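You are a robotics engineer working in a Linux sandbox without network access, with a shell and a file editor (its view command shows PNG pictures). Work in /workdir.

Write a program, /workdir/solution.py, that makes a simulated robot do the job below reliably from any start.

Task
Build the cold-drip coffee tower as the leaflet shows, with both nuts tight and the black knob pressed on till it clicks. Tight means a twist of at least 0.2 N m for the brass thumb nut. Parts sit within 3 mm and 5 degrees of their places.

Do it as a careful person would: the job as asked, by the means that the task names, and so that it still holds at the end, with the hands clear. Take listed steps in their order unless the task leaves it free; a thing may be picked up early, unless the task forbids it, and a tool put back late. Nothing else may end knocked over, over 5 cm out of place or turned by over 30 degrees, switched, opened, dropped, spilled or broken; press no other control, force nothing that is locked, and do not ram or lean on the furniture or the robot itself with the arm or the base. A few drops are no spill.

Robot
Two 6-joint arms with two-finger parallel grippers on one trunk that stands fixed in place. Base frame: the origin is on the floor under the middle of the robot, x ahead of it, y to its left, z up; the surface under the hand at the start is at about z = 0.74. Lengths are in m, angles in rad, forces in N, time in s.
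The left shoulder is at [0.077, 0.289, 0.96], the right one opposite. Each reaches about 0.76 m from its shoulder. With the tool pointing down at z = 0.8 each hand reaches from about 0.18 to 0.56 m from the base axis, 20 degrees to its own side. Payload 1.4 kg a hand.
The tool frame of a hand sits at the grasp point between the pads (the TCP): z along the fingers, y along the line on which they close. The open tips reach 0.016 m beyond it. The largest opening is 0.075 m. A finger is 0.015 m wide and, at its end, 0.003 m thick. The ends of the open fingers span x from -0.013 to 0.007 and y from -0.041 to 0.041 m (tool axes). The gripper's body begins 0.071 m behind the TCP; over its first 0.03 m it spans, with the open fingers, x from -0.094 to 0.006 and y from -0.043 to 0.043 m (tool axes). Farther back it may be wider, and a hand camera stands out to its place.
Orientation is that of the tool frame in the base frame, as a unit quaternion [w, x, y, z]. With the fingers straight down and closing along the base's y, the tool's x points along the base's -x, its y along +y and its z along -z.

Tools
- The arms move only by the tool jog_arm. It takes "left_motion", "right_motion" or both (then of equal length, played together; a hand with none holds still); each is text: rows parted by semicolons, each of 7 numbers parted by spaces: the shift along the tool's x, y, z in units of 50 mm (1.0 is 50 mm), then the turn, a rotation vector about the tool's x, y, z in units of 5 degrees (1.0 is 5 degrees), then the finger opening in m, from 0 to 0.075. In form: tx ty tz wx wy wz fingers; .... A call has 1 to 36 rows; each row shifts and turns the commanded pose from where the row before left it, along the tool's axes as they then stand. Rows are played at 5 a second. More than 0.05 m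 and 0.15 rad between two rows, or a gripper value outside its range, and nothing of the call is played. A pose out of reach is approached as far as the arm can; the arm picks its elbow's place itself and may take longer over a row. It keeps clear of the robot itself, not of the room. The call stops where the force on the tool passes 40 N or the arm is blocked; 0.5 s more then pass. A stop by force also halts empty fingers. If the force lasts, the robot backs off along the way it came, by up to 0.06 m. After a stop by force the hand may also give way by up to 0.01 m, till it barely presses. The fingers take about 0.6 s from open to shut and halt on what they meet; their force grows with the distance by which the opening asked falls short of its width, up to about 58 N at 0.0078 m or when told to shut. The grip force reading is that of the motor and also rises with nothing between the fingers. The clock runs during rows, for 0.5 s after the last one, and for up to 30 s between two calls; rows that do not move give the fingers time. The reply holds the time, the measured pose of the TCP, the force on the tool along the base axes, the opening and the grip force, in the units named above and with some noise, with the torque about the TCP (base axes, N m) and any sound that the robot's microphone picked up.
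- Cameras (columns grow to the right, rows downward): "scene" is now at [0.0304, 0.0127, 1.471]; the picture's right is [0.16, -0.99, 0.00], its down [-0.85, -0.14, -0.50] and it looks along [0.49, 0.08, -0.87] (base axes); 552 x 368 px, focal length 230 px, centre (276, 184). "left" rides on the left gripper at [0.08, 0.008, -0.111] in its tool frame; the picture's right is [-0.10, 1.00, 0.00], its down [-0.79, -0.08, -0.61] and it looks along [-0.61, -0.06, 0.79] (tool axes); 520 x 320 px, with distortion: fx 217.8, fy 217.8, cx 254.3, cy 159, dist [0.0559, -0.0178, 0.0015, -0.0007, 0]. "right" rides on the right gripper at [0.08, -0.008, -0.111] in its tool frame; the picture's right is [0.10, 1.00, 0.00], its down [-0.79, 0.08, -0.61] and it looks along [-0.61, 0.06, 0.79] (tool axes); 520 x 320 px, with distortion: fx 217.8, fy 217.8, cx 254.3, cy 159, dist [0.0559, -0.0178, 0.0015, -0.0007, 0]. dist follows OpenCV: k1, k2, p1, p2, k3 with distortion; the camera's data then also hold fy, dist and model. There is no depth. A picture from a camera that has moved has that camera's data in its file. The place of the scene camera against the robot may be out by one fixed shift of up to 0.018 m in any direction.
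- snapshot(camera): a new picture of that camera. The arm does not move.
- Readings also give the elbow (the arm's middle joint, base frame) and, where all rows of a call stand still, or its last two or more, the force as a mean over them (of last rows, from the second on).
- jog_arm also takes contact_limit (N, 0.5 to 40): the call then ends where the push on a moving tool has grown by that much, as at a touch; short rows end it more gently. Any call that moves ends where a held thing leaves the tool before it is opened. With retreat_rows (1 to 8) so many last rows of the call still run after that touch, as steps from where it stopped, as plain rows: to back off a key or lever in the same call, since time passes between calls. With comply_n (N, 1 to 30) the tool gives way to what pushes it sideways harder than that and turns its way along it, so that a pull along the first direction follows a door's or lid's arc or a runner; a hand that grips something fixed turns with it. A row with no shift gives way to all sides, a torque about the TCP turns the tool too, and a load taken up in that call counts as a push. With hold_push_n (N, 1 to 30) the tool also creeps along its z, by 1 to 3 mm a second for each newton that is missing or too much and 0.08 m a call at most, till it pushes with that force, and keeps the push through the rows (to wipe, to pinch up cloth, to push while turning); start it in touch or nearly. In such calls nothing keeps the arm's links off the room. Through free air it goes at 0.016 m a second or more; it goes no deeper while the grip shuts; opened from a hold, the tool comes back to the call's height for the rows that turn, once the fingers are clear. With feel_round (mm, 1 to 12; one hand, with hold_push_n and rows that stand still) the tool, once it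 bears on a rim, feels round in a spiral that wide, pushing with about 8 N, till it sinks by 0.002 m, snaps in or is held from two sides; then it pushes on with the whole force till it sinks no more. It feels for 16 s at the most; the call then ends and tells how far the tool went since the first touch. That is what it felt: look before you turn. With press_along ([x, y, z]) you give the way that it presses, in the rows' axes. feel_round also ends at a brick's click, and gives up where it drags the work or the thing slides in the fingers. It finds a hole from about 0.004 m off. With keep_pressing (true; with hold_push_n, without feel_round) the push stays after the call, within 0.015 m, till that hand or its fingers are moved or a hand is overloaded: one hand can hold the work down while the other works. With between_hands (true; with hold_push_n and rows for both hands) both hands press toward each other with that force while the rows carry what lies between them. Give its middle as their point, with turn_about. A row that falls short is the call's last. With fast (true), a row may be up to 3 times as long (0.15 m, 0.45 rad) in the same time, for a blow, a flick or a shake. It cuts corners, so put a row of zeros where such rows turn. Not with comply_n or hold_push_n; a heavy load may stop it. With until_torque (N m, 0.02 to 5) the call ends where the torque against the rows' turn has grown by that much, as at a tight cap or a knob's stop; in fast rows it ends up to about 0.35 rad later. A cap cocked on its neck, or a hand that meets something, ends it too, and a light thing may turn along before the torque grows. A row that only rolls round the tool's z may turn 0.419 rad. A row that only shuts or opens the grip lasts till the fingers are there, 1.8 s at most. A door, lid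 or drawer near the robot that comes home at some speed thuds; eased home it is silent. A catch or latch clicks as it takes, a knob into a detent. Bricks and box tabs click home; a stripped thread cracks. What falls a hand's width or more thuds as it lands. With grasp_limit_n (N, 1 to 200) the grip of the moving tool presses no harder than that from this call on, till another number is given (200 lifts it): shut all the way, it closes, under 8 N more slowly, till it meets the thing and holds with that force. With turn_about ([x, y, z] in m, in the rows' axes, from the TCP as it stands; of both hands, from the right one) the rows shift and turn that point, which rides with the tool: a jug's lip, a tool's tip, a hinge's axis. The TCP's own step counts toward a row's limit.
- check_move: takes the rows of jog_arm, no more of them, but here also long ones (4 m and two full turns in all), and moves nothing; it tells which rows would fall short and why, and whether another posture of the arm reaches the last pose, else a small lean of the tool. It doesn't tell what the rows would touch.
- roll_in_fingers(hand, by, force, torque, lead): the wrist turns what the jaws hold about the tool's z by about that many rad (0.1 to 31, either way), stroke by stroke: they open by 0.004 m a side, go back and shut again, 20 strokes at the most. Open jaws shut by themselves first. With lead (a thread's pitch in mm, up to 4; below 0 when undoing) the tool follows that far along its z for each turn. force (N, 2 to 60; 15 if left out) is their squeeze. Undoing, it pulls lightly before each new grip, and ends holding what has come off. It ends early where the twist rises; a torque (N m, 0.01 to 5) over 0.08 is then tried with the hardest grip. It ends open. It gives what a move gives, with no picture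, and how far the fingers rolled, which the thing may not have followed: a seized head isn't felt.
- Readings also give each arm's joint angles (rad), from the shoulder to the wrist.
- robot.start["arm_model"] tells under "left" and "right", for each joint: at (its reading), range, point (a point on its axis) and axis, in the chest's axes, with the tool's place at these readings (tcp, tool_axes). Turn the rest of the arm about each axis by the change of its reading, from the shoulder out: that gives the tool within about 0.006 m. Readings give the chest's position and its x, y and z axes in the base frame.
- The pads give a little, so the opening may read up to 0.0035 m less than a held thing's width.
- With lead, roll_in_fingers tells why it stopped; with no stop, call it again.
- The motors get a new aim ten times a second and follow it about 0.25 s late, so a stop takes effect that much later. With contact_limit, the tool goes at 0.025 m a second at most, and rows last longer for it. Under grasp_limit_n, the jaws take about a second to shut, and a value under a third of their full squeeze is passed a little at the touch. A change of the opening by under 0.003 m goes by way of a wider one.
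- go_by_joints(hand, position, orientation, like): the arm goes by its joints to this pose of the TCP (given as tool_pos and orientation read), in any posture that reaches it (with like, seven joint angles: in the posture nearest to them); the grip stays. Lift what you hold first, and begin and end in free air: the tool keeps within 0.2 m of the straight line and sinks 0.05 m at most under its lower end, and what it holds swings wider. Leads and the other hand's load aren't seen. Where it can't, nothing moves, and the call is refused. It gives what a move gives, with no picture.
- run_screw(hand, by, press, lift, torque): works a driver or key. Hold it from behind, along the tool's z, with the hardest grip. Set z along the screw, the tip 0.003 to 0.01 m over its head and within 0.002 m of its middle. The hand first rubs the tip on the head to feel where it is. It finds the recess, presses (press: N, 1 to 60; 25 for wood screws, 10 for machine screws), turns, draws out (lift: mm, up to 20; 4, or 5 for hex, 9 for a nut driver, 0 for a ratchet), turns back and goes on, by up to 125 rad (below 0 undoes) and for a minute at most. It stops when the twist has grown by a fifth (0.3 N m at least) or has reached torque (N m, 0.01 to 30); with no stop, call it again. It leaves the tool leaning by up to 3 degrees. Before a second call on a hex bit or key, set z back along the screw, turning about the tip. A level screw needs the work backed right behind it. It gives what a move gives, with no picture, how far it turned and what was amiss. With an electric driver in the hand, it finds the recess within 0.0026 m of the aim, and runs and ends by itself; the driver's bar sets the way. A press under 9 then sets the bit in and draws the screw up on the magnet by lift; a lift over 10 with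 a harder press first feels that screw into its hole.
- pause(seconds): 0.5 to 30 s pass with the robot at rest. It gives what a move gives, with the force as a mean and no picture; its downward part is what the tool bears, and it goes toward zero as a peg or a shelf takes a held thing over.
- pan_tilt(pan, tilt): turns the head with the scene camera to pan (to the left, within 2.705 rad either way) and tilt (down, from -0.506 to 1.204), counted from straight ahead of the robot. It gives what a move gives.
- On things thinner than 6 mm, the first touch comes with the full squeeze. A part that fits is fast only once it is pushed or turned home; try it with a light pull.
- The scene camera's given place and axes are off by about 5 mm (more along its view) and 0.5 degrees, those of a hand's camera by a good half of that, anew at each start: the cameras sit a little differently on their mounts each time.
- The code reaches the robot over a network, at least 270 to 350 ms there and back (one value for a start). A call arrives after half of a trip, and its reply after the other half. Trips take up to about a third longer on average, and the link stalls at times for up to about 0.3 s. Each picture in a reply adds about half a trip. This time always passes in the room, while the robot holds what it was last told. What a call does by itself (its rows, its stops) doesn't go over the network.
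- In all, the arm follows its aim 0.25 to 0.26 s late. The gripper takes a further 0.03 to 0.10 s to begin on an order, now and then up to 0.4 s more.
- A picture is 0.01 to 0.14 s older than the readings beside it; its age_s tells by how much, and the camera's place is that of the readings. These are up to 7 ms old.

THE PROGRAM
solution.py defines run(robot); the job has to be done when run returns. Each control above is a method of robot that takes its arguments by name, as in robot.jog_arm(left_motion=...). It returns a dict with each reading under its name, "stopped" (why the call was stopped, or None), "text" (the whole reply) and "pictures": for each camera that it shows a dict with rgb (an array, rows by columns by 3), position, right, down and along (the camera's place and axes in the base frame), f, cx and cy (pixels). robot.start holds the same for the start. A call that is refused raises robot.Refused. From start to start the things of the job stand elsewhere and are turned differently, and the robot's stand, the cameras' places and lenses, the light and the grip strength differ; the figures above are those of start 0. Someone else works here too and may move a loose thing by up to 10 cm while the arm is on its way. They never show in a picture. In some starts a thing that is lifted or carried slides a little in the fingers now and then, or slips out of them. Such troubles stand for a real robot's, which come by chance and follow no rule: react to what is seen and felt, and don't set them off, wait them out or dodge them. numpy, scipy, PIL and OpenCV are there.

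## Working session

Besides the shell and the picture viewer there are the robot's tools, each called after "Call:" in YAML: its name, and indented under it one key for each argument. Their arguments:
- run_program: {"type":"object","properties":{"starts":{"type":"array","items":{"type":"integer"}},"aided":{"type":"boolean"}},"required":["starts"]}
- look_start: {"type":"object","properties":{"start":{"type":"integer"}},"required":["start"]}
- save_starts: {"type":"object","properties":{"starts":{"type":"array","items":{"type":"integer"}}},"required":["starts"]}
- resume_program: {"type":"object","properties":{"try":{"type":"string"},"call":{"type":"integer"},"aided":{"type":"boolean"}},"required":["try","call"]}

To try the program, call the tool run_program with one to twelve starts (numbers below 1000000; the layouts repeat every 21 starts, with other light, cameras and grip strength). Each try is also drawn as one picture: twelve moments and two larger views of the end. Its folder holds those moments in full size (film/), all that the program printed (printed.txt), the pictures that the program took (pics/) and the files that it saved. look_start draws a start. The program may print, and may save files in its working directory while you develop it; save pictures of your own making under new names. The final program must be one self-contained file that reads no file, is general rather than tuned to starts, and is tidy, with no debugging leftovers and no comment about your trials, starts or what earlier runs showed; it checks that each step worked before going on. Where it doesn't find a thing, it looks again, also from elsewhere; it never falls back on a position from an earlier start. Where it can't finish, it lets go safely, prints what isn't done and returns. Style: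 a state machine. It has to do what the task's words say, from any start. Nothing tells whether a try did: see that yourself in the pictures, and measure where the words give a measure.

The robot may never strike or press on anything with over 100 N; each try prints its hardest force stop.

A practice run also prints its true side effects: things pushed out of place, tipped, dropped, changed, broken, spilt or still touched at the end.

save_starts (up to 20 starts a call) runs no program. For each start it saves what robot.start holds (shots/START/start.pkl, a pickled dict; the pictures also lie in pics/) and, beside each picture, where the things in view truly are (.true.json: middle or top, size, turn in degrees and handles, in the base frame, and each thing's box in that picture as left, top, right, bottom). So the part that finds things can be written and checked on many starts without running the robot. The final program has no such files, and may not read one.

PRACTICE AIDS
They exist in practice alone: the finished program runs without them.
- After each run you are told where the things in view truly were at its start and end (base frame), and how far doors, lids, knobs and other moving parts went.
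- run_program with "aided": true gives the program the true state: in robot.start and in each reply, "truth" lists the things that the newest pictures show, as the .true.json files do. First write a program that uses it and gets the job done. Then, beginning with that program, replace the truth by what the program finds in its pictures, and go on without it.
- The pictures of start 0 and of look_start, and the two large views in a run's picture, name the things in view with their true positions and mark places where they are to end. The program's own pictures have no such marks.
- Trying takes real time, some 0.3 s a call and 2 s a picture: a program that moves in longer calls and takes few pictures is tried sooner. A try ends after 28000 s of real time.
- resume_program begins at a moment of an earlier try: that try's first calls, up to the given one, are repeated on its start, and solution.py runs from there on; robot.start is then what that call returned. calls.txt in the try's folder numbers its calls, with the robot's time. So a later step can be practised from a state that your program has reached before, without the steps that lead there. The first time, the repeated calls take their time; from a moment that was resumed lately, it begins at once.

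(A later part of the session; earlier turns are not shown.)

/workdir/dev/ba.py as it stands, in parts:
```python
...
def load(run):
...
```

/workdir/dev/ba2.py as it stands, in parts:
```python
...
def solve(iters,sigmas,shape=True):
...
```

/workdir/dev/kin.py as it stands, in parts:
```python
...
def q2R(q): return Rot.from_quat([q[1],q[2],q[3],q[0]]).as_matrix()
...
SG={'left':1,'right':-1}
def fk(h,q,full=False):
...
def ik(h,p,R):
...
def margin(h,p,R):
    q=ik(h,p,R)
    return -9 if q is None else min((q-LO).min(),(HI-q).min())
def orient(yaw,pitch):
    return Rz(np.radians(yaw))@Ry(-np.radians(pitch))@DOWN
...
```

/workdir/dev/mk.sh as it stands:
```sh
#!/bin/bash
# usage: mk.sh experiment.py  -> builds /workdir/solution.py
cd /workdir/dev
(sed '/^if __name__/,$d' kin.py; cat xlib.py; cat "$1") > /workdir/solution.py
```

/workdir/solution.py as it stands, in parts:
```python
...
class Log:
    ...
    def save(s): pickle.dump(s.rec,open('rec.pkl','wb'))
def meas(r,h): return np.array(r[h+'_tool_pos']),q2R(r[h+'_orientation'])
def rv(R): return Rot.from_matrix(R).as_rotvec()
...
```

```bash
cd /workdir/dev; python3 -c "import matplotlib; print(matplotlib.__version__)"; cat > an4.py <<'E'
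import pickle,cv2
from kin import *
def rotv(R): return Rot.from_matrix(R).as_rotvec()
def joints(r,h):
    q=np.delete(r[h+'_joint angles'],2);p,R,pts,ax=fk(h,q,True)
    J=np.vstack([np.cross(ax,p-pts).T,ax.T]);w=np.array([1/5e-5]*3+[1/7e-4]*3)
    e=np.r_[np.array(r[h+'_tool_pos'])-p,rotv(q2R(r[h+'_orientation'])@R.T)]
    A=J*w[:,None];return q+np.linalg.solve(A.T@A+np.eye(6)/4e-4**2,A.T@(e*w))
if __name__=='__main__':
  im=np.full((1200,1500,3),255,np.uint8)
  for s in range(3):
    L=pickle.load(open(f'/workdir/runs/006_start{s}/rec.pkl','rb'))
    S=[l for l in L if l[0] in('step','hold')][:82]
    for hi,h in enumerate(SG):
        c=np.array([l[1][h] for l in S]);q=np.array([joints(l[2],h) for l in S])
        for j in range(6):
            x0,y0=hi*750+10,j*200+130
            for arr,col in ((c,(0,0,0)),(q,[(255,0,0),(0,160,0),(0,0,255)][s])):
                pts=np.c_[x0+np.arange(len(S))*9,y0-(arr[:,j]-c[0,j])*2800].astype(np.int32)
                cv2.polylines(im,[pts],False,col,1,cv2.LINE_AA)
        if s==0: print(h);print(((c-q)*1e3).round(1)[[0,10,15,16,17,18,19,20,21,22,45,48,49,50,51,52,53,75,76,77,78,79,80,81]])
    print([ (round(b[2]['time']-a[2]['time'],1)) for a,b in zip(L[:30],L[1:])])
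  cv2.imwrite('../tmp/a.png',im)
E
python3 an4.py
```

```text
left
[[  1.8  13.5  10.7 -14.1  -8.8  -8.5]
 [  6.3  12.2   8.9   7.4   7.2   9.3]
 [  7.   13.4  13.2  16.2  12.   11.3]
 [  7.6  12.3  12.1  18.7  13.9  13.2]
 [  5.4  12.2  13.9  16.4  10.6   9.7]
 [  6.2  11.9  13.   16.4  10.8  10. ]
 [  7.3  14.5  11.2  18.5  12.9  12. ]
 [  7.2  14.3  10.5  18.3  12.9  11.9]
 [  6.8  14.2   9.   18.6  13.   12.3]
 [  4.9  11.4   6.9  15.3   9.7   8.2]
 [ -8.9 -17.  -20.6 -15.5 -16.9 -14.7]
 [ -8.4 -18.2 -18.6 -19.3 -14.5 -13.5]
 [ -9.4 -19.4 -20.9 -19.4 -16.5 -15.5]
 [ -8.5 -20.3 -21.  -16.9 -13.5 -10.5]
 [ -8.9 -21.  -21.5 -17.  -15.4 -11.6]
 [ -8.5 -21.  -18.4 -16.6 -15.2 -11.5]
 [ -8.2 -21.  -16.8 -16.9 -15.7 -11.8]
 [  5.1  17.6   9.3  22.3   9.7  11.3]
 [  6.4  18.2   7.4  23.9  11.7  12.1]
 [  4.8  17.8   8.2  22.2  10.2  14.1]
 [  6.2  17.2   9.5  22.   11.7   9.4]
 [  6.5  11.9  10.7  18.2  12.1   9.1]
 [  5.7  10.9   9.3  17.7  11.6   9.1]
 [  5.3  10.7   8.5  17.8  11.8   9.4]]
right
[[  0.9 -18.8  11.9 -12.1 -14.1 -12.6]
 [  6.3   1.   10.7  10.    3.9   6.1]
 [  8.4  10.7   6.6  13.9  11.4  16.2]
 [  8.4  12.6   8.1  15.4  11.6  16.5]
 [  9.5  14.3   9.8   8.6  13.5  18.1]
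 [  9.9  16.2  11.5   9.3  15.9  18.3]
 [  7.3  17.   13.5  10.9  10.3  11.2]
 [  3.7  16.8  11.7  11.    8.8   9.5]
 [  2.7  16.4  11.2  10.6   8.3   9.9]
 [  3.   14.    9.7   5.6   8.3   7.6]
 [ -8.9 -23.2 -18.5 -11.9 -16.9 -15.9]
 [ -9.5 -22.  -21.4  -9.9 -15.8 -15.1]
 [ -7.7 -23.5 -16.6 -10.1 -13.2 -12.6]
 [ -8.4 -25.3 -17.7 -11.5 -13.1 -12.7]
 [ -8.2 -22.4 -18.6 -13.9 -13.  -14.6]
 [ -8.3 -20.4 -17.8 -12.8 -12.8 -14. ]
 [ -7.4 -20.2 -16.8 -12.7 -12.3 -13.9]
 [  8.7  21.9  10.5  12.5  13.2  13.3]
 [  8.7  16.9  11.6   8.9  15.7  15. ]
 [ 10.5  18.9   9.5  11.5  17.   16.9]
 [  8.5  20.4  10.6  13.1  10.8  12.4]
 [  6.7  22.6   9.3  15.4  11.1  10.2]
 [  7.   18.4   8.9  14.1  11.4  10.3]
 [  6.8  18.    8.   14.3  11.4  10.2]]
[1.5, 1.1, 1.2, 1.0, 1.1, 1.1, 1.1, 1.0, 1.1, 1.1, 1.1, 1.0, 1.2, 1.3, 1.0, 1.1, 1.1, 1.1, 1.1, 1.1, 1.0, 2.7, 2.7, 1.1, 1.1, 1.2, 1.0, 1.1, 1.1, 1.1]
[1.5, 1.0, 1.0, 1.0, 1.0, 1.2, 1.0, 1.0, 1.1, 1.0, 1.0, 1.0, 1.0, 1.0, 1.0, 1.0, 1.0, 1.1, 1.0, 1.1, 1.4, 2.6, 2.6, 1.1, 1.0, 1.1, 1.1, 1.0, 1.2, 1.0]
[1.5, 1.1, 1.0, 1.1, 1.1, 1.0, 1.1, 1.1, 1.1, 1.2, 1.0, 1.1, 1.0, 1.1, 1.2, 1.1, 1.1, 1.1, 1.1, 1.1, 1.2, 2.7, 2.7, 1.1, 1.0, 1.1, 1.1, 1.0, 1.1, 1.1]Traceback (most recent call last):
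  File "<string>", line 1, in <module>
    import matplotlib; print(matplotlib.__version__)
    ^^^^^^^^^^^^^^^^^
ModuleNotFoundError: No module named 'matplotlib'
```

View /workdir/tmp/a.png

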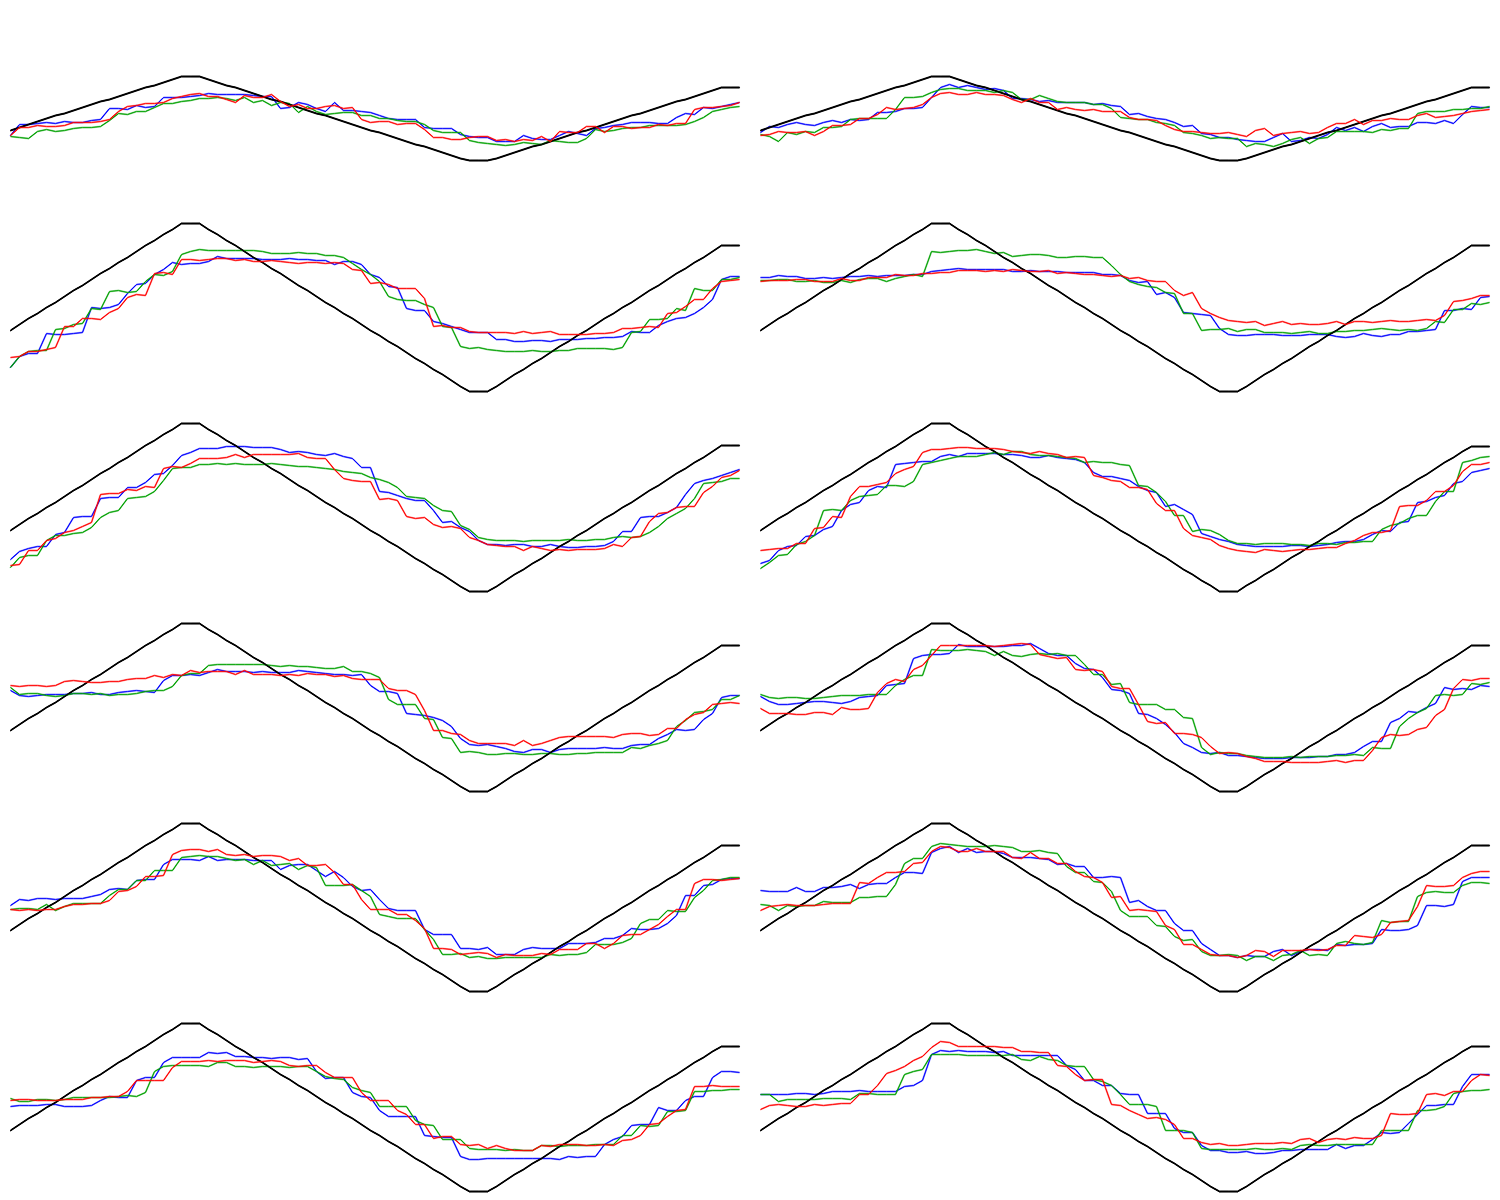

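```bash
cd /workdir/dev; cat > e4.py <<'E'
def R2q(R):
    q=Rot.from_matrix(R).as_quat(); return [float(q[3]),float(q[0]),float(q[1]),float(q[2])]
POSES=[({'left':(0.36,0.31,1.10,-15,25),'right':(0.36,-0.26,1.10,25,25)},0.075),
       ({'left':(0.42,0.27,1.03,-10,15),'right':(0.42,-0.15,1.03,10,25)},0.0),
       ({'left':(0.25,0.24,1.01,-10,-5),'right':(0.25,-0.10,1.01,15,-5)},0.04),
       ({'left':(0.30,0.25,1.02,-50,15),'right':(0.30,-0.08,1.02,50,15)},0.075)]
def run(robot):
    robot=Log(robot); t=time.time()
    c={h:ik(h,*meas(robot.start,h)) for h in SG}
    try:
        for i,(P,op) in enumerate(POSES):
            Q={h:ik(h,P[h][:3],orient(*P[h][3:])) for h in SG}
            kw={}
            for h in SG:
                out=[];p0,R0=fk(h,c[h])
                for k in range(14):
                    p,R=fk(h,c[h]+(Q[h]-c[h])*min(1,(k+1)/12)); out.append(' '.join('%.6f'%x for x in [*(R0.T@(p-p0)/0.05),*(np.degrees(rv(R0.T@R))/5),op])); p0,R0=p,R
                kw[h+'_motion']=';'.join(out)
            c=Q; r=robot.jog_arm(**kw)
            if r['stopped']: print(r['text'])
            for cam in ['left','right']+['scene']*(i in (0,)): robot.snapshot(camera=cam)
    finally:
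        import os
        print('real',time.time()-t,t,os.getcwd(),os.path.exists('/workdir/dev/kin.py'),os.cpu_count())
        robot.save()
E
./mk.sh e4.py; python3 - <<'E'
import sys; sys.path.insert(0,'/workdir')
from solution import *
for P,op in POSES:
    for h in SG:
        q=ik(h,P[h][:3],orient(*P[h][3:])); print(h,q,margin(h,P[h][:3],orient(*P[h][3:])))
E
```

```text
left [-0.0659 -0.0157  1.362   1.3796  1.4343 -0.2989] 0.15642563932503695
right [ 0.0993 -0.0057  1.3519  1.3808  1.4306 -0.3075] 0.15521412537305102
left [ 0.083   0.2954  1.2714  1.314   1.5471 -0.0884] 0.22204184503736024
right [0.4132 0.2397 1.3707 1.1058 1.6709 0.2171] 0.430175749267252
left [ 0.2762 -0.0292  1.7542  1.5034  1.562   0.1013] 0.032555642467557266
right [0.7178 0.2381 1.4574 1.5244 1.5324 0.4545] 0.011551193404191418
left [ 0.204  -0.1482  1.7865  1.296   1.4097 -0.6518] 0.23995856161095697
right [ 0.7417  0.142   1.5009  1.239   1.537  -0.1265] 0.29695331611388465
```

```bash
cd /workdir/dev; sed -i "s/(0.25,0.24,1.01,-10,-5),'right':(0.25,-0.10,1.01,15,-5)/(0.24,0.24,1.0,-10,0),'right':(0.24,-0.10,1.0,15,0)/" e4.py; ./mk.sh e4.py; (for i in $(seq 1 40); do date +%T; ps -eo rss,cmd | grep -c '[r]obot_link'; sleep 5; done > /tmp/ps.log 2>&1 &)
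```

```text
(no output)
```

Call:
run_program:
  starts: [21,22,23,24,25,26,27,28,29,30,31,32]
  aided: true

```text
start 21: the program ran to its end; ended at 20 s after 13 calls; force stops 0; side effects: none; picture: runs/007_start21/film.png
truly, at the start (base frame, m): tower base middle [0.447, 0.053, 0.857], turned -84.0 degrees; cork mat middle [0.326, 0.053, 0.745], turned 98.0 degrees; glass carafe middle [0.385, -0.086, 0.769], turned 160.0 degrees; white funnel lid middle [0.274, -0.028, 0.747], turned -94.0 degrees; wooden pillar middle [0.533, -0.079, 0.793], turned -89.0 degrees; wooden pillar middle [0.534, -0.127, 0.793], turned -89.0 degrees; wooden pillar middle [0.581, -0.078, 0.793], turned -89.0 degrees; wooden pillar middle [0.582, -0.126, 0.793], turned -89.0 degrees; tower shelf middle [0.558, 0.059, 0.745], turned -94.0 degrees; black collar middle [0.259, 0.155, 0.748], turned -44.0 degrees; tower shelf middle [0.553, 0.251, 0.745], turned -89.0 degrees; black collar middle [0.276, 0.255, 0.748], turned -110.0 degrees; amber grounds cylinder middle [0.366, 0.228, 0.773], turned 26.0 degrees; ceramic filter disc middle [0.292, 0.341, 0.761], turned 8.0 degrees; steel drip dish middle [0.458, 0.315, 0.747], turned 67.0 degrees; blue water flask middle [0.553, 0.391, 0.779], turned 3.0 degrees
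truly, at the end (base frame, m): tower base middle [0.447, 0.053, 0.857], turned -84.0 degrees; cork mat middle [0.326, 0.053, 0.745], turned 98.0 degrees; glass carafe middle [0.385, -0.086, 0.769], turned 160.0 degrees; white funnel lid middle [0.274, -0.028, 0.747], turned -94.0 degrees; wooden pillar middle [0.533, -0.079, 0.793], turned -89.0 degrees; wooden pillar middle [0.534, -0.127, 0.793], turned -89.0 degrees; wooden pillar middle [0.581, -0.078, 0.793], turned -89.0 degrees; wooden pillar middle [0.582, -0.126, 0.793], turned -89.0 degrees; tower shelf middle [0.558, 0.059, 0.745], turned -94.0 degrees; black collar middle [0.259, 0.155, 0.748], turned -44.0 degrees; tower shelf middle [0.553, 0.251, 0.745], turned -89.0 degrees; black collar middle [0.276, 0.255, 0.748], turned -110.0 degrees; amber grounds cylinder middle [0.366, 0.228, 0.773], turned 26.0 degrees; ceramic filter disc middle [0.292, 0.341, 0.761], turned 8.0 degrees; steel drip dish middle [0.458, 0.315, 0.747], turned 67.0 degrees; blue water flask middle [0.553, 0.391, 0.779], turned 3.0 degrees
real 23.734578847885132 1797911092.1817482 /workdir/runs/007_start21 True 2

start 22: the program ran to its end; ended at 19 s after 13 calls; force stops 0; side effects: none; picture: runs/007_start22/film.png
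truly, at the start (base frame, m): tower base middle [0.366, 0.067, 0.857], turned -101.0 degrees; cork mat middle [0.235, 0.088, 0.745], turned -81.0 degrees; glass carafe middle [0.354, -0.156, 0.769], turned -77.0 degrees; white funnel lid middle [0.238, -0.046, 0.747], turned -79.0 degrees; wooden pillar middle [0.489, -0.069, 0.793], turned -81.0 degrees; wooden pillar middle [0.496, -0.117, 0.793], turned -81.0 degrees; wooden pillar middle [0.536, -0.062, 0.793], turned -81.0 degrees; wooden pillar middle [0.544, -0.109, 0.793], turned -81.0 degrees; tower shelf middle [0.483, 0.073, 0.745], turned -94.0 degrees; black collar middle [0.25, 0.182, 0.748], turned 81.0 degrees; tower shelf middle [0.502, 0.266, 0.745], turned -73.0 degrees; black collar middle [0.215, 0.28, 0.748], turned 39.0 degrees; amber grounds cylinder middle [0.373, 0.257, 0.773], turned -168.0 degrees; ceramic filter disc middle [0.294, 0.251, 0.761], turned 180.0 degrees; steel drip dish middle [0.223, 0.376, 0.747], turned -90.0 degrees; blue water flask middle [0.394, 0.372, 0.779], turned -97.0 degrees
truly, at the end (base frame, m): tower base middle [0.366, 0.067, 0.857], turned -101.0 degrees; cork mat middle [0.235, 0.088, 0.745], turned -81.0 degrees; glass carafe middle [0.354, -0.156, 0.769], turned -77.0 degrees; white funnel lid middle [0.238, -0.046, 0.747], turned -79.0 degrees; wooden pillar middle [0.489, -0.069, 0.793], turned -81.0 degrees; wooden pillar middle [0.496, -0.117, 0.793], turned -81.0 degrees; wooden pillar middle [0.536, -0.062, 0.793], turned -81.0 degrees; wooden pillar middle [0.544, -0.109, 0.793], turned -81.0 degrees; tower shelf middle [0.483, 0.073, 0.745], turned -94.0 degrees; black collar middle [0.25, 0.182, 0.748], turned 81.0 degrees; tower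 shelf middle [0.502, 0.266, 0.745], turned -73.0 degrees; black collar middle [0.215, 0.28, 0.748], turned 39.0 degrees; amber grounds cylinder middle [0.373, 0.257, 0.773], turned -168.0 degrees; ceramic filter disc middle [0.294, 0.251, 0.761], turned 180.0 degrees; steel drip dish middle [0.223, 0.376, 0.747], turned -90.0 degrees; blue water flask middle [0.394, 0.372, 0.779], turned -97.0 degrees
real 23.804585218429565 1797911091.9298244 /workdir/runs/007_start22 True 2

start 23: the program ran to its end; ended at 19 s after 13 calls; force stops 0; side effects: none; picture: runs/007_start23/film.png
truly, at the start (base frame, m): tower base middle [0.382, 0.078, 0.857], turned -95.0 degrees; cork mat middle [0.272, 0.096, 0.745], turned -72.0 degrees; glass carafe middle [0.384, -0.104, 0.769], turned -91.0 degrees; white funnel lid middle [0.269, -0.02, 0.747], turned -88.0 degrees; wooden pillar middle [0.478, -0.097, 0.793], turned -71.0 degrees; wooden pillar middle [0.494, -0.143, 0.793], turned -71.0 degrees; wooden pillar middle [0.523, -0.082, 0.793], turned -71.0 degrees; wooden pillar middle [0.539, -0.127, 0.793], turned -71.0 degrees; tower shelf middle [0.528, 0.055, 0.745], turned -78.0 degrees; black collar middle [0.216, 0.179, 0.748], turned -96.0 degrees; tower shelf middle [0.508, 0.244, 0.745], turned -70.0 degrees; black collar middle [0.215, 0.248, 0.748], turned -93.0 degrees; amber grounds cylinder middle [0.348, 0.275, 0.773], turned 58.0 degrees; ceramic filter disc middle [0.466, 0.387, 0.761], turned -107.0 degrees; steel drip dish middle [0.217, 0.336, 0.747], turned 90.0 degrees; blue water flask middle [0.291, 0.384, 0.779], turned -92.0 degrees
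truly, at the end (base frame, m): tower base middle [0.382, 0.078, 0.857], turned -95.0 degrees; cork mat middle [0.272, 0.096, 0.745], turned -72.0 degrees; glass carafe middle [0.384, -0.104, 0.769], turned -91.0 degrees; white funnel lid middle [0.269, -0.02, 0.747], turned -88.0 degrees; wooden pillar middle [0.478, -0.097, 0.793], turned -71.0 degrees; wooden pillar middle [0.494, -0.143, 0.793], turned -71.0 degrees; wooden pillar middle [0.523, -0.082, 0.793], turned -71.0 degrees; wooden pillar middle [0.539, -0.127, 0.793], turned -71.0 degrees; tower shelf middle [0.528, 0.055, 0.745], turned -78.0 degrees; black collar middle [0.216, 0.179, 0.748], turned -96.0 degrees; tower shelf middle [0.508, 0.244, 0.745], turned -70.0 degrees; black collar middle [0.215, 0.248, 0.748], turned -93.0 degrees; amber grounds cylinder middle [0.348, 0.275, 0.773], turned 58.0 degrees; ceramic filter disc middle [0.466, 0.387, 0.761], turned -107.0 degrees; steel drip dish middle [0.217, 0.336, 0.747], turned 90.0 degrees; blue water flask middle [0.291, 0.384, 0.779], turned -92.0 degrees
real 26.002169370651245 1797911025.6191752 /workdir/runs/007_start23 True 2

start 24: the program ran to its end; ended at 19 s after 13 calls; force stops 0; side effects: none; picture: runs/007_start24/film.png
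truly, at the start (base frame, m): tower base middle [0.439, 0.087, 0.857], turned -88.0 degrees; cork mat middle [0.323, 0.045, 0.745], turned -76.0 degrees; glass carafe middle [0.394, -0.055, 0.769], turned -83.0 degrees; white funnel lid middle [0.287, -0.057, 0.747], turned -86.0 degrees; wooden pillar middle [0.495, -0.066, 0.793], turned -101.0 degrees; wooden pillar middle [0.486, -0.113, 0.793], turned -101.0 degrees; wooden pillar middle [0.542, -0.075, 0.793], turned -101.0 degrees; wooden pillar middle [0.533, -0.122, 0.793], turned -101.0 degrees; tower shelf middle [0.591, 0.052, 0.745], turned -83.0 degrees; black collar middle [0.312, 0.141, 0.748], turned -36.0 degrees; tower shelf middle [0.588, 0.28, 0.745], turned 76.0 degrees; black collar middle [0.284, 0.28, 0.748], turned -178.0 degrees; amber grounds cylinder middle [0.448, 0.419, 0.773], turned -38.0 degrees; ceramic filter disc middle [0.492, 0.234, 0.761], turned 171.0 degrees; steel drip dish middle [0.347, 0.364, 0.747], turned 8.0 degrees; blue water flask middle [0.379, 0.245, 0.779], turned -170.0 degrees
truly, at the end (base frame, m): tower base middle [0.439, 0.087, 0.857], turned -88.0 degrees; cork mat middle [0.323, 0.045, 0.745], turned -76.0 degrees; glass carafe middle [0.394, -0.055, 0.769], turned -83.0 degrees; white funnel lid middle [0.287, -0.057, 0.747], turned -86.0 degrees; wooden pillar middle [0.495, -0.066, 0.793], turned -101.0 degrees; wooden pillar middle [0.486, -0.113, 0.793], turned -101.0 degrees; wooden pillar middle [0.542, -0.075, 0.793], turned -101.0 degrees; wooden pillar middle [0.533, -0.122, 0.793], turned -101.0 degrees; tower shelf middle [0.591, 0.052, 0.745], turned -83.0 degrees; black collar middle [0.312, 0.141, 0.748], turned -36.0 degrees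; tower shelf middle [0.588, 0.28, 0.745], turned 76.0 degrees; black collar middle [0.284, 0.28, 0.748], turned -178.0 degrees; amber grounds cylinder middle [0.448, 0.419, 0.773], turned -38.0 degrees; ceramic filter disc middle [0.492, 0.234, 0.761], turned 171.0 degrees; steel drip dish middle [0.347, 0.364, 0.747], turned 8.0 degrees; blue water flask middle [0.379, 0.245, 0.779], turned -170.0 degrees
real 25.182705879211426 1797911060.1725085 /workdir/runs/007_start24 True 2

start 25: the program ran to its end; ended at 19 s after 13 calls; force stops 0; side effects: none; picture: runs/007_start25/film.png
truly, at the start (base frame, m): tower base middle [0.446, 0.099, 0.857], turned -86.0 degrees; cork mat middle [0.293, 0.05, 0.745], turned -128.0 degrees; glass carafe middle [0.386, -0.054, 0.769], turned 7.0 degrees; white funnel lid middle [0.287, -0.05, 0.747], turned -92.0 degrees; wooden pillar middle [0.527, -0.093, 0.793], turned -90.0 degrees; wooden pillar middle [0.527, -0.141, 0.793], turned -90.0 degrees; wooden pillar middle [0.575, -0.093, 0.793], turned -90.0 degrees; wooden pillar middle [0.575, -0.141, 0.793], turned -90.0 degrees; tower shelf middle [0.552, 0.034, 0.745], turned -92.0 degrees; black collar middle [0.3, 0.161, 0.748], turned -44.0 degrees; tower shelf middle [0.576, 0.209, 0.745], turned -83.0 degrees; black collar middle [0.282, 0.359, 0.748], turned 138.0 degrees; amber grounds cylinder middle [0.414, 0.354, 0.773], turned -14.0 degrees; ceramic filter disc middle [0.453, 0.244, 0.761], turned 2.0 degrees; steel drip dish middle [0.539, 0.345, 0.747], turned 56.0 degrees; blue water flask middle [0.348, 0.261, 0.779], turned -108.0 degrees
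truly, at the end (base frame, m): tower base middle [0.446, 0.099, 0.857], turned -86.0 degrees; cork mat middle [0.293, 0.05, 0.745], turned -128.0 degrees; glass carafe middle [0.386, -0.054, 0.769], turned 7.0 degrees; white funnel lid middle [0.287, -0.05, 0.747], turned -92.0 degrees; wooden pillar middle [0.527, -0.093, 0.793], turned -90.0 degrees; wooden pillar middle [0.527, -0.141, 0.793], turned -90.0 degrees; wooden pillar middle [0.575, -0.093, 0.793], turned -90.0 degrees; wooden pillar middle [0.575, -0.141, 0.793], turned -90.0 degrees; tower shelf middle [0.552, 0.034, 0.745], turned -92.0 degrees; black collar middle [0.3, 0.161, 0.748], turned -44.0 degrees; tower shelf middle [0.576, 0.209, 0.745], turned -83.0 degrees; black collar middle [0.282, 0.359, 0.748], turned 138.0 degrees; amber grounds cylinder middle [0.414, 0.354, 0.773], turned -14.0 degrees; ceramic filter disc middle [0.453, 0.244, 0.761], turned 2.0 degrees; steel drip dish middle [0.539, 0.345, 0.747], turned 56.0 degrees; blue water flask middle [0.348, 0.261, 0.779], turned -108.0 degrees
real 23.613606929779053 1797911089.605406 /workdir/runs/007_start25 True 2

start 26: the program ran to its end; ended at 19 s after 13 calls; force stops 0; side effects: none; picture: runs/007_start26/film.png
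truly, at the start (base frame, m): tower base middle [0.433, 0.097, 0.857], turned -90.0 degrees; cork mat middle [0.308, 0.09, 0.745], turned 145.0 degrees; glass carafe middle [0.326, -0.039, 0.769], turned -124.0 degrees; white funnel lid middle [0.455, -0.087, 0.747], turned 171.0 degrees; wooden pillar middle [0.523, -0.08, 0.793], turned -84.0 degrees; wooden pillar middle [0.528, -0.128, 0.793], turned -84.0 degrees; wooden pillar middle [0.571, -0.075, 0.793], turned -84.0 degrees; wooden pillar middle [0.576, -0.123, 0.793], turned -84.0 degrees; tower shelf middle [0.55, 0.042, 0.745], turned -83.0 degrees; black collar middle [0.284, 0.285, 0.748], turned -177.0 degrees; tower shelf middle [0.554, 0.289, 0.745], turned 95.0 degrees; black collar middle [0.405, 0.397, 0.748], turned 98.0 degrees; amber grounds cylinder middle [0.386, 0.238, 0.773], turned -9.0 degrees; ceramic filter disc middle [0.473, 0.246, 0.761], turned -97.0 degrees; steel drip dish middle [0.273, 0.369, 0.747], turned -157.0 degrees; blue water flask middle [0.398, 0.314, 0.779], turned -86.0 degrees
truly, at the end (base frame, m): tower base middle [0.433, 0.097, 0.857], turned -90.0 degrees; cork mat middle [0.308, 0.09, 0.745], turned 145.0 degrees; glass carafe middle [0.326, -0.039, 0.769], turned -124.0 degrees; white funnel lid middle [0.455, -0.087, 0.747], turned 171.0 degrees; wooden pillar middle [0.523, -0.08, 0.793], turned -84.0 degrees; wooden pillar middle [0.528, -0.128, 0.793], turned -84.0 degrees; wooden pillar middle [0.571, -0.075, 0.793], turned -84.0 degrees; wooden pillar middle [0.576, -0.123, 0.793], turned -84.0 degrees; tower shelf middle [0.55, 0.042, 0.745], turned -83.0 degrees; black collar middle [0.284, 0.285, 0.748], turned -177.0 degrees; tower shelf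 middle [0.554, 0.289, 0.745], turned 95.0 degrees; black collar middle [0.405, 0.397, 0.748], turned 98.0 degrees; amber grounds cylinder middle [0.386, 0.238, 0.773], turned -9.0 degrees; ceramic filter disc middle [0.473, 0.246, 0.761], turned -97.0 degrees; steel drip dish middle [0.273, 0.369, 0.747], turned -157.0 degrees; blue water flask middle [0.398, 0.314, 0.779], turned -86.0 degrees
real 26.576800107955933 1797911025.675256 /workdir/runs/007_start26 True 2

start 27: the program ran to its end; ended at 19 s after 13 calls; force stops 0; side effects: none; picture: runs/007_start27/film.png
truly, at the start (base frame, m): tower base middle [0.479, 0.146, 0.857], turned -92.0 degrees; cork mat middle [0.306, 0.343, 0.745], turned -44.0 degrees; glass carafe middle [0.412, -0.033, 0.769], turned -167.0 degrees; white funnel lid middle [0.309, 0.062, 0.747], turned -137.0 degrees; wooden pillar middle [0.543, -0.036, 0.793], turned -85.0 degrees; wooden pillar middle [0.547, -0.084, 0.793], turned -85.0 degrees; wooden pillar middle [0.591, -0.032, 0.793], turned -85.0 degrees; wooden pillar middle [0.595, -0.08, 0.793], turned -85.0 degrees; tower shelf middle [0.576, 0.114, 0.745], turned -88.0 degrees; black collar middle [0.317, 0.25, 0.748], turned -130.0 degrees; tower shelf middle [0.619, 0.332, 0.745], turned -103.0 degrees; black collar middle [0.317, 0.451, 0.748], turned -104.0 degrees; amber grounds cylinder middle [0.444, 0.284, 0.773], turned -94.0 degrees; ceramic filter disc middle [0.523, 0.332, 0.761], turned -98.0 degrees; steel drip dish middle [0.421, 0.453, 0.747], turned 69.0 degrees; blue water flask middle [0.442, 0.369, 0.779], turned 99.0 degrees
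truly, at the end (base frame, m): tower base middle [0.479, 0.146, 0.857], turned -92.0 degrees; cork mat middle [0.306, 0.343, 0.745], turned -44.0 degrees; glass carafe middle [0.412, -0.033, 0.769], turned -167.0 degrees; white funnel lid middle [0.309, 0.062, 0.747], turned -137.0 degrees; wooden pillar middle [0.543, -0.036, 0.793], turned -85.0 degrees; wooden pillar middle [0.547, -0.084, 0.793], turned -85.0 degrees; wooden pillar middle [0.591, -0.032, 0.793], turned -85.0 degrees; wooden pillar middle [0.595, -0.08, 0.793], turned -85.0 degrees; tower shelf middle [0.576, 0.114, 0.745], turned -88.0 degrees; black collar middle [0.317, 0.25, 0.748], turned -130.0 degrees; tower shelf middle [0.619, 0.332, 0.745], turned -103.0 degrees; black collar middle [0.317, 0.451, 0.748], turned -104.0 degrees; amber grounds cylinder middle [0.444, 0.284, 0.773], turned -94.0 degrees; ceramic filter disc middle [0.523, 0.332, 0.761], turned -98.0 degrees; steel drip dish middle [0.421, 0.453, 0.747], turned 69.0 degrees; blue water flask middle [0.442, 0.369, 0.779], turned 99.0 degrees
real 25.36973285675049 1797911061.4475234 /workdir/runs/007_start27 True 2

start 28: the program ran to its end; ended at 18 s after 13 calls; force stops 0; side effects: none; picture: runs/007_start28/film.png
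truly, at the start (base frame, m): tower base middle [0.435, 0.132, 0.857], turned -93.0 degrees; cork mat middle [0.298, 0.106, 0.745], turned -116.0 degrees; glass carafe middle [0.401, -0.039, 0.769], turned -102.0 degrees; white funnel lid middle [0.269, 0.007, 0.747], turned 116.0 degrees; wooden pillar middle [0.482, -0.013, 0.793], turned -84.0 degrees; wooden pillar middle [0.487, -0.061, 0.793], turned -84.0 degrees; wooden pillar middle [0.53, -0.008, 0.793], turned -84.0 degrees; wooden pillar middle [0.535, -0.056, 0.793], turned -84.0 degrees; tower shelf middle [0.539, 0.141, 0.745], turned -91.0 degrees; black collar middle [0.272, 0.214, 0.748], turned -91.0 degrees; tower shelf middle [0.557, 0.346, 0.745], turned 85.0 degrees; black collar middle [0.322, 0.28, 0.748], turned -90.0 degrees; amber grounds cylinder middle [0.437, 0.29, 0.773], turned -52.0 degrees; ceramic filter disc middle [0.475, 0.429, 0.761], turned 6.0 degrees; steel drip dish middle [0.3, 0.4, 0.747], turned 152.0 degrees; blue water flask middle [0.386, 0.387, 0.779], turned -82.0 degrees
truly, at the end (base frame, m): tower base middle [0.435, 0.132, 0.857], turned -93.0 degrees; cork mat middle [0.298, 0.106, 0.745], turned -116.0 degrees; glass carafe middle [0.401, -0.039, 0.769], turned -102.0 degrees; white funnel lid middle [0.269, 0.007, 0.747], turned 116.0 degrees; wooden pillar middle [0.482, -0.013, 0.793], turned -84.0 degrees; wooden pillar middle [0.487, -0.061, 0.793], turned -84.0 degrees; wooden pillar middle [0.53, -0.008, 0.793], turned -84.0 degrees; wooden pillar middle [0.535, -0.056, 0.793], turned -84.0 degrees; tower shelf middle [0.539, 0.141, 0.745], turned -91.0 degrees; black collar middle [0.272, 0.214, 0.748], turned -91.0 degrees; tower shelf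 middle [0.557, 0.346, 0.745], turned 85.0 degrees; black collar middle [0.322, 0.28, 0.748], turned -90.0 degrees; amber grounds cylinder middle [0.437, 0.29, 0.773], turned -52.0 degrees; ceramic filter disc middle [0.475, 0.429, 0.761], turned 6.0 degrees; steel drip dish middle [0.3, 0.4, 0.747], turned 152.0 degrees; blue water flask middle [0.386, 0.387, 0.779], turned -82.0 degrees
real 23.88365626335144 1797911059.1665003 /workdir/runs/007_start28 True 2

start 29: the program ran to its end; ended at 19 s after 13 calls; force stops 0; side effects: none; picture: runs/007_start29/film.png
truly, at the start (base frame, m): tower base middle [0.44, 0.178, 0.857], turned -82.0 degrees; cork mat middle [0.307, 0.191, 0.745], turned 131.0 degrees; glass carafe middle [0.361, 0.013, 0.769], turned -68.0 degrees; white funnel lid middle [0.258, 0.048, 0.747], turned 16.0 degrees; wooden pillar middle [0.547, 0.039, 0.793], turned -93.0 degrees; wooden pillar middle [0.545, -0.009, 0.793], turned -93.0 degrees; wooden pillar middle [0.595, 0.037, 0.793], turned -93.0 degrees; wooden pillar middle [0.593, -0.011, 0.793], turned -93.0 degrees; tower shelf middle [0.568, 0.17, 0.745], turned -96.0 degrees; black collar middle [0.452, 0.328, 0.748], turned 8.0 degrees; tower shelf middle [0.55, 0.345, 0.745], turned -90.0 degrees; black collar middle [0.31, 0.28, 0.748], turned 171.0 degrees; amber grounds cylinder middle [0.285, 0.371, 0.773], turned -126.0 degrees; ceramic filter disc middle [0.346, 0.49, 0.761], turned -75.0 degrees; steel drip dish middle [0.369, 0.394, 0.747], turned 81.0 degrees; blue water flask middle [0.554, 0.475, 0.779], turned -86.0 degrees
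truly, at the end (base frame, m): tower base middle [0.44, 0.178, 0.857], turned -82.0 degrees; cork mat middle [0.307, 0.191, 0.745], turned 131.0 degrees; glass carafe middle [0.361, 0.013, 0.769], turned -68.0 degrees; white funnel lid middle [0.258, 0.048, 0.747], turned 16.0 degrees; wooden pillar middle [0.547, 0.039, 0.793], turned -93.0 degrees; wooden pillar middle [0.545, -0.009, 0.793], turned -93.0 degrees; wooden pillar middle [0.595, 0.037, 0.793], turned -93.0 degrees; wooden pillar middle [0.593, -0.011, 0.793], turned -93.0 degrees; tower shelf middle [0.568, 0.17, 0.745], turned -96.0 degrees; black collar middle [0.452, 0.328, 0.748], turned 8.0 degrees; tower shelf middle [0.55, 0.345, 0.745], turned -90.0 degrees; black collar middle [0.31, 0.28, 0.748], turned 171.0 degrees; amber grounds cylinder middle [0.285, 0.371, 0.773], turned -126.0 degrees; ceramic filter disc middle [0.346, 0.49, 0.761], turned -75.0 degrees; steel drip dish middle [0.369, 0.394, 0.747], turned 81.0 degrees; blue water flask middle [0.554, 0.475, 0.779], turned -86.0 degrees
real 23.50931668281555 1797911090.643229 /workdir/runs/007_start29 True 2

start 30: the program ran to its end; ended at 20 s after 13 calls; force stops 0; side effects: none; picture: runs/007_start30/film.png
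truly, at the start (base frame, m): tower base middle [0.426, 0.095, 0.857], turned -89.0 degrees; cork mat middle [0.306, 0.121, 0.745], turned 60.0 degrees; glass carafe middle [0.388, -0.056, 0.769], turned 55.0 degrees; white funnel lid middle [0.287, -0.039, 0.747], turned -83.0 degrees; wooden pillar middle [0.545, -0.064, 0.793], turned -92.0 degrees; wooden pillar middle [0.543, -0.112, 0.793], turned -92.0 degrees; wooden pillar middle [0.593, -0.065, 0.793], turned -92.0 degrees; wooden pillar middle [0.591, -0.113, 0.793], turned -92.0 degrees; tower shelf middle [0.576, 0.069, 0.745], turned -91.0 degrees; black collar middle [0.448, 0.296, 0.748], turned -167.0 degrees; tower shelf middle [0.574, 0.256, 0.745], turned -89.0 degrees; black collar middle [0.492, 0.384, 0.748], turned 97.0 degrees; amber grounds cylinder middle [0.364, 0.233, 0.773], turned -91.0 degrees; ceramic filter disc middle [0.354, 0.394, 0.761], turned -151.0 degrees; steel drip dish middle [0.264, 0.367, 0.747], turned -13.0 degrees; blue water flask middle [0.35, 0.312, 0.779], turned -99.0 degrees
truly, at the end (base frame, m): tower base middle [0.426, 0.095, 0.857], turned -89.0 degrees; cork mat middle [0.306, 0.121, 0.745], turned 60.0 degrees; glass carafe middle [0.388, -0.056, 0.769], turned 55.0 degrees; white funnel lid middle [0.287, -0.039, 0.747], turned -83.0 degrees; wooden pillar middle [0.545, -0.064, 0.793], turned -92.0 degrees; wooden pillar middle [0.543, -0.112, 0.793], turned -92.0 degrees; wooden pillar middle [0.593, -0.065, 0.793], turned -92.0 degrees; wooden pillar middle [0.591, -0.113, 0.793], turned -92.0 degrees; tower shelf middle [0.576, 0.069, 0.745], turned -91.0 degrees; black collar middle [0.448, 0.296, 0.748], turned -167.0 degrees; tower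 shelf middle [0.574, 0.256, 0.745], turned -89.0 degrees; black collar middle [0.492, 0.384, 0.748], turned 97.0 degrees; amber grounds cylinder middle [0.364, 0.233, 0.773], turned -91.0 degrees; ceramic filter disc middle [0.354, 0.394, 0.761], turned -151.0 degrees; steel drip dish middle [0.264, 0.367, 0.747], turned -13.0 degrees; blue water flask middle [0.35, 0.312, 0.779], turned -99.0 degrees
real 28.13373064994812 1797911026.251431 /workdir/runs/007_start30 True 2

start 31: the program ran to its end; ended at 18 s after 13 calls; force stops 0; side effects: none; picture: runs/007_start31/film.png
truly, at the start (base frame, m): tower base middle [0.409, 0.093, 0.857], turned 85.0 degrees; cork mat middle [0.296, 0.046, 0.745], turned -105.0 degrees; glass carafe middle [0.407, -0.044, 0.769], turned -107.0 degrees; white funnel lid middle [0.313, -0.051, 0.747], turned 45.0 degrees; wooden pillar middle [0.536, -0.083, 0.793], turned -96.0 degrees; wooden pillar middle [0.531, -0.13, 0.793], turned -96.0 degrees; wooden pillar middle [0.584, -0.088, 0.793], turned -96.0 degrees; wooden pillar middle [0.579, -0.136, 0.793], turned -96.0 degrees; tower shelf middle [0.536, 0.04, 0.745], turned -77.0 degrees; black collar middle [0.277, 0.137, 0.748], turned -8.0 degrees; tower shelf middle [0.563, 0.282, 0.745], turned -104.0 degrees; black collar middle [0.283, 0.268, 0.748], turned 97.0 degrees; amber grounds cylinder middle [0.384, 0.263, 0.773], turned -8.0 degrees; ceramic filter disc middle [0.462, 0.293, 0.761], turned 81.0 degrees; steel drip dish middle [0.402, 0.424, 0.747], turned -111.0 degrees; blue water flask middle [0.311, 0.392, 0.779], turned -19.0 degrees
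truly, at the end (base frame, m): tower base middle [0.409, 0.093, 0.857], turned 85.0 degrees; cork mat middle [0.296, 0.046, 0.745], turned -105.0 degrees; glass carafe middle [0.407, -0.044, 0.769], turned -107.0 degrees; white funnel lid middle [0.313, -0.051, 0.747], turned 45.0 degrees; wooden pillar middle [0.536, -0.083, 0.793], turned -96.0 degrees; wooden pillar middle [0.531, -0.13, 0.793], turned -96.0 degrees; wooden pillar middle [0.584, -0.088, 0.793], turned -96.0 degrees; wooden pillar middle [0.579, -0.136, 0.793], turned -96.0 degrees; tower shelf middle [0.536, 0.04, 0.745], turned -77.0 degrees; black collar middle [0.277, 0.137, 0.748], turned -8.0 degrees; tower shelf middle [0.563, 0.282, 0.745], turned -104.0 degrees; black collar middle [0.283, 0.268, 0.748], turned 97.0 degrees; amber grounds cylinder middle [0.384, 0.263, 0.773], turned -8.0 degrees; ceramic filter disc middle [0.462, 0.293, 0.761], turned 81.0 degrees; steel drip dish middle [0.402, 0.424, 0.747], turned -111.0 degrees; blue water flask middle [0.311, 0.392, 0.779], turned -19.0 degrees
real 25.20798110961914 1797911025.903975 /workdir/runs/007_start31 True 2

start 32: the program ran to its end; ended at 18 s after 13 calls; force stops 0; side effects: none; picture: runs/007_start32/film.png
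truly, at the start (base frame, m): tower base middle [0.365, 0.087, 0.857], turned -83.0 degrees; cork mat middle [0.236, 0.061, 0.745], turned 160.0 degrees; glass carafe middle [0.334, -0.068, 0.769], turned -95.0 degrees; white funnel lid middle [0.231, -0.034, 0.747], turned -65.0 degrees; wooden pillar middle [0.474, -0.068, 0.793], turned -90.0 degrees; wooden pillar middle [0.474, -0.116, 0.793], turned -90.0 degrees; wooden pillar middle [0.522, -0.068, 0.793], turned -90.0 degrees; wooden pillar middle [0.522, -0.116, 0.793], turned -90.0 degrees; tower shelf middle [0.491, 0.049, 0.745], turned -94.0 degrees; black collar middle [0.238, 0.147, 0.748], turned 163.0 degrees; tower shelf middle [0.505, 0.282, 0.745], turned -87.0 degrees; black collar middle [0.239, 0.242, 0.748], turned 135.0 degrees; amber grounds cylinder middle [0.346, 0.234, 0.773], turned -90.0 degrees; ceramic filter disc middle [0.419, 0.229, 0.761], turned -115.0 degrees; steel drip dish middle [0.242, 0.35, 0.747], turned -106.0 degrees; blue water flask middle [0.413, 0.316, 0.779], turned 61.0 degrees
truly, at the end (base frame, m): tower base middle [0.365, 0.087, 0.857], turned -83.0 degrees; cork mat middle [0.236, 0.061, 0.745], turned 160.0 degrees; glass carafe middle [0.334, -0.068, 0.769], turned -95.0 degrees; white funnel lid middle [0.231, -0.034, 0.747], turned -65.0 degrees; wooden pillar middle [0.474, -0.068, 0.793], turned -90.0 degrees; wooden pillar middle [0.474, -0.116, 0.793], turned -90.0 degrees; wooden pillar middle [0.522, -0.068, 0.793], turned -90.0 degrees; wooden pillar middle [0.522, -0.116, 0.793], turned -90.0 degrees; tower shelf middle [0.491, 0.049, 0.745], turned -94.0 degrees; black collar middle [0.238, 0.147, 0.748], turned 163.0 degrees; tower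 shelf middle [0.505, 0.282, 0.745], turned -87.0 degrees; black collar middle [0.239, 0.242, 0.748], turned 135.0 degrees; amber grounds cylinder middle [0.346, 0.234, 0.773], turned -90.0 degrees; ceramic filter disc middle [0.419, 0.229, 0.761], turned -115.0 degrees; steel drip dish middle [0.242, 0.35, 0.747], turned -106.0 degrees; blue water flask middle [0.413, 0.316, 0.779], turned 61.0 degrees
real 23.47828507423401 1797911057.317481 /workdir/runs/007_start32 True 2
```

```bash
cd /workdir; grep -h real runs/007*/printed.txt; paste - - < /tmp/ps.log | tr '\n' ' '
```

```text
real 23.734578847885132 1797911092.1817482 /workdir/runs/007_start21 True 2
real 23.804585218429565 1797911091.9298244 /workdir/runs/007_start22 True 2
real 26.002169370651245 1797911025.6191752 /workdir/runs/007_start23 True 2
real 25.182705879211426 1797911060.1725085 /workdir/runs/007_start24 True 2
real 23.613606929779053 1797911089.605406 /workdir/runs/007_start25 True 2
real 26.576800107955933 1797911025.675256 /workdir/runs/007_start26 True 2
real 25.36973285675049 1797911061.4475234 /workdir/runs/007_start27 True 2
real 23.88365626335144 1797911059.1665003 /workdir/runs/007_start28 True 2
real 23.50931668281555 1797911090.643229 /workdir/runs/007_start29 True 2
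real 28.13373064994812 1797911026.251431 /workdir/runs/007_start30 True 2
real 25.20798110961914 1797911025.903975 /workdir/runs/007_start31 True 2
real 23.47828507423401 1797911057.317481 /workdir/runs/007_start32 True 2
03:43:11	0 03:43:16	0 03:43:22	0 03:43:27	0 03:43:32	0 03:43:37	0 03:43:42	0 03:43:47	12 03:43:52	12 03:43:57	12 03:44:02	12 03:44:07	12 03:44:12	6 03:44:17	3 03:44:22	12 03:44:27	12 03:44:32	12 03:44:37	12 03:44:42	9 03:44:47	0 03:44:52	12 03:44:57	12 03:45:02	12 03:45:07	12 03:45:12	12 03:45:17	0 03:45:22	0 
```

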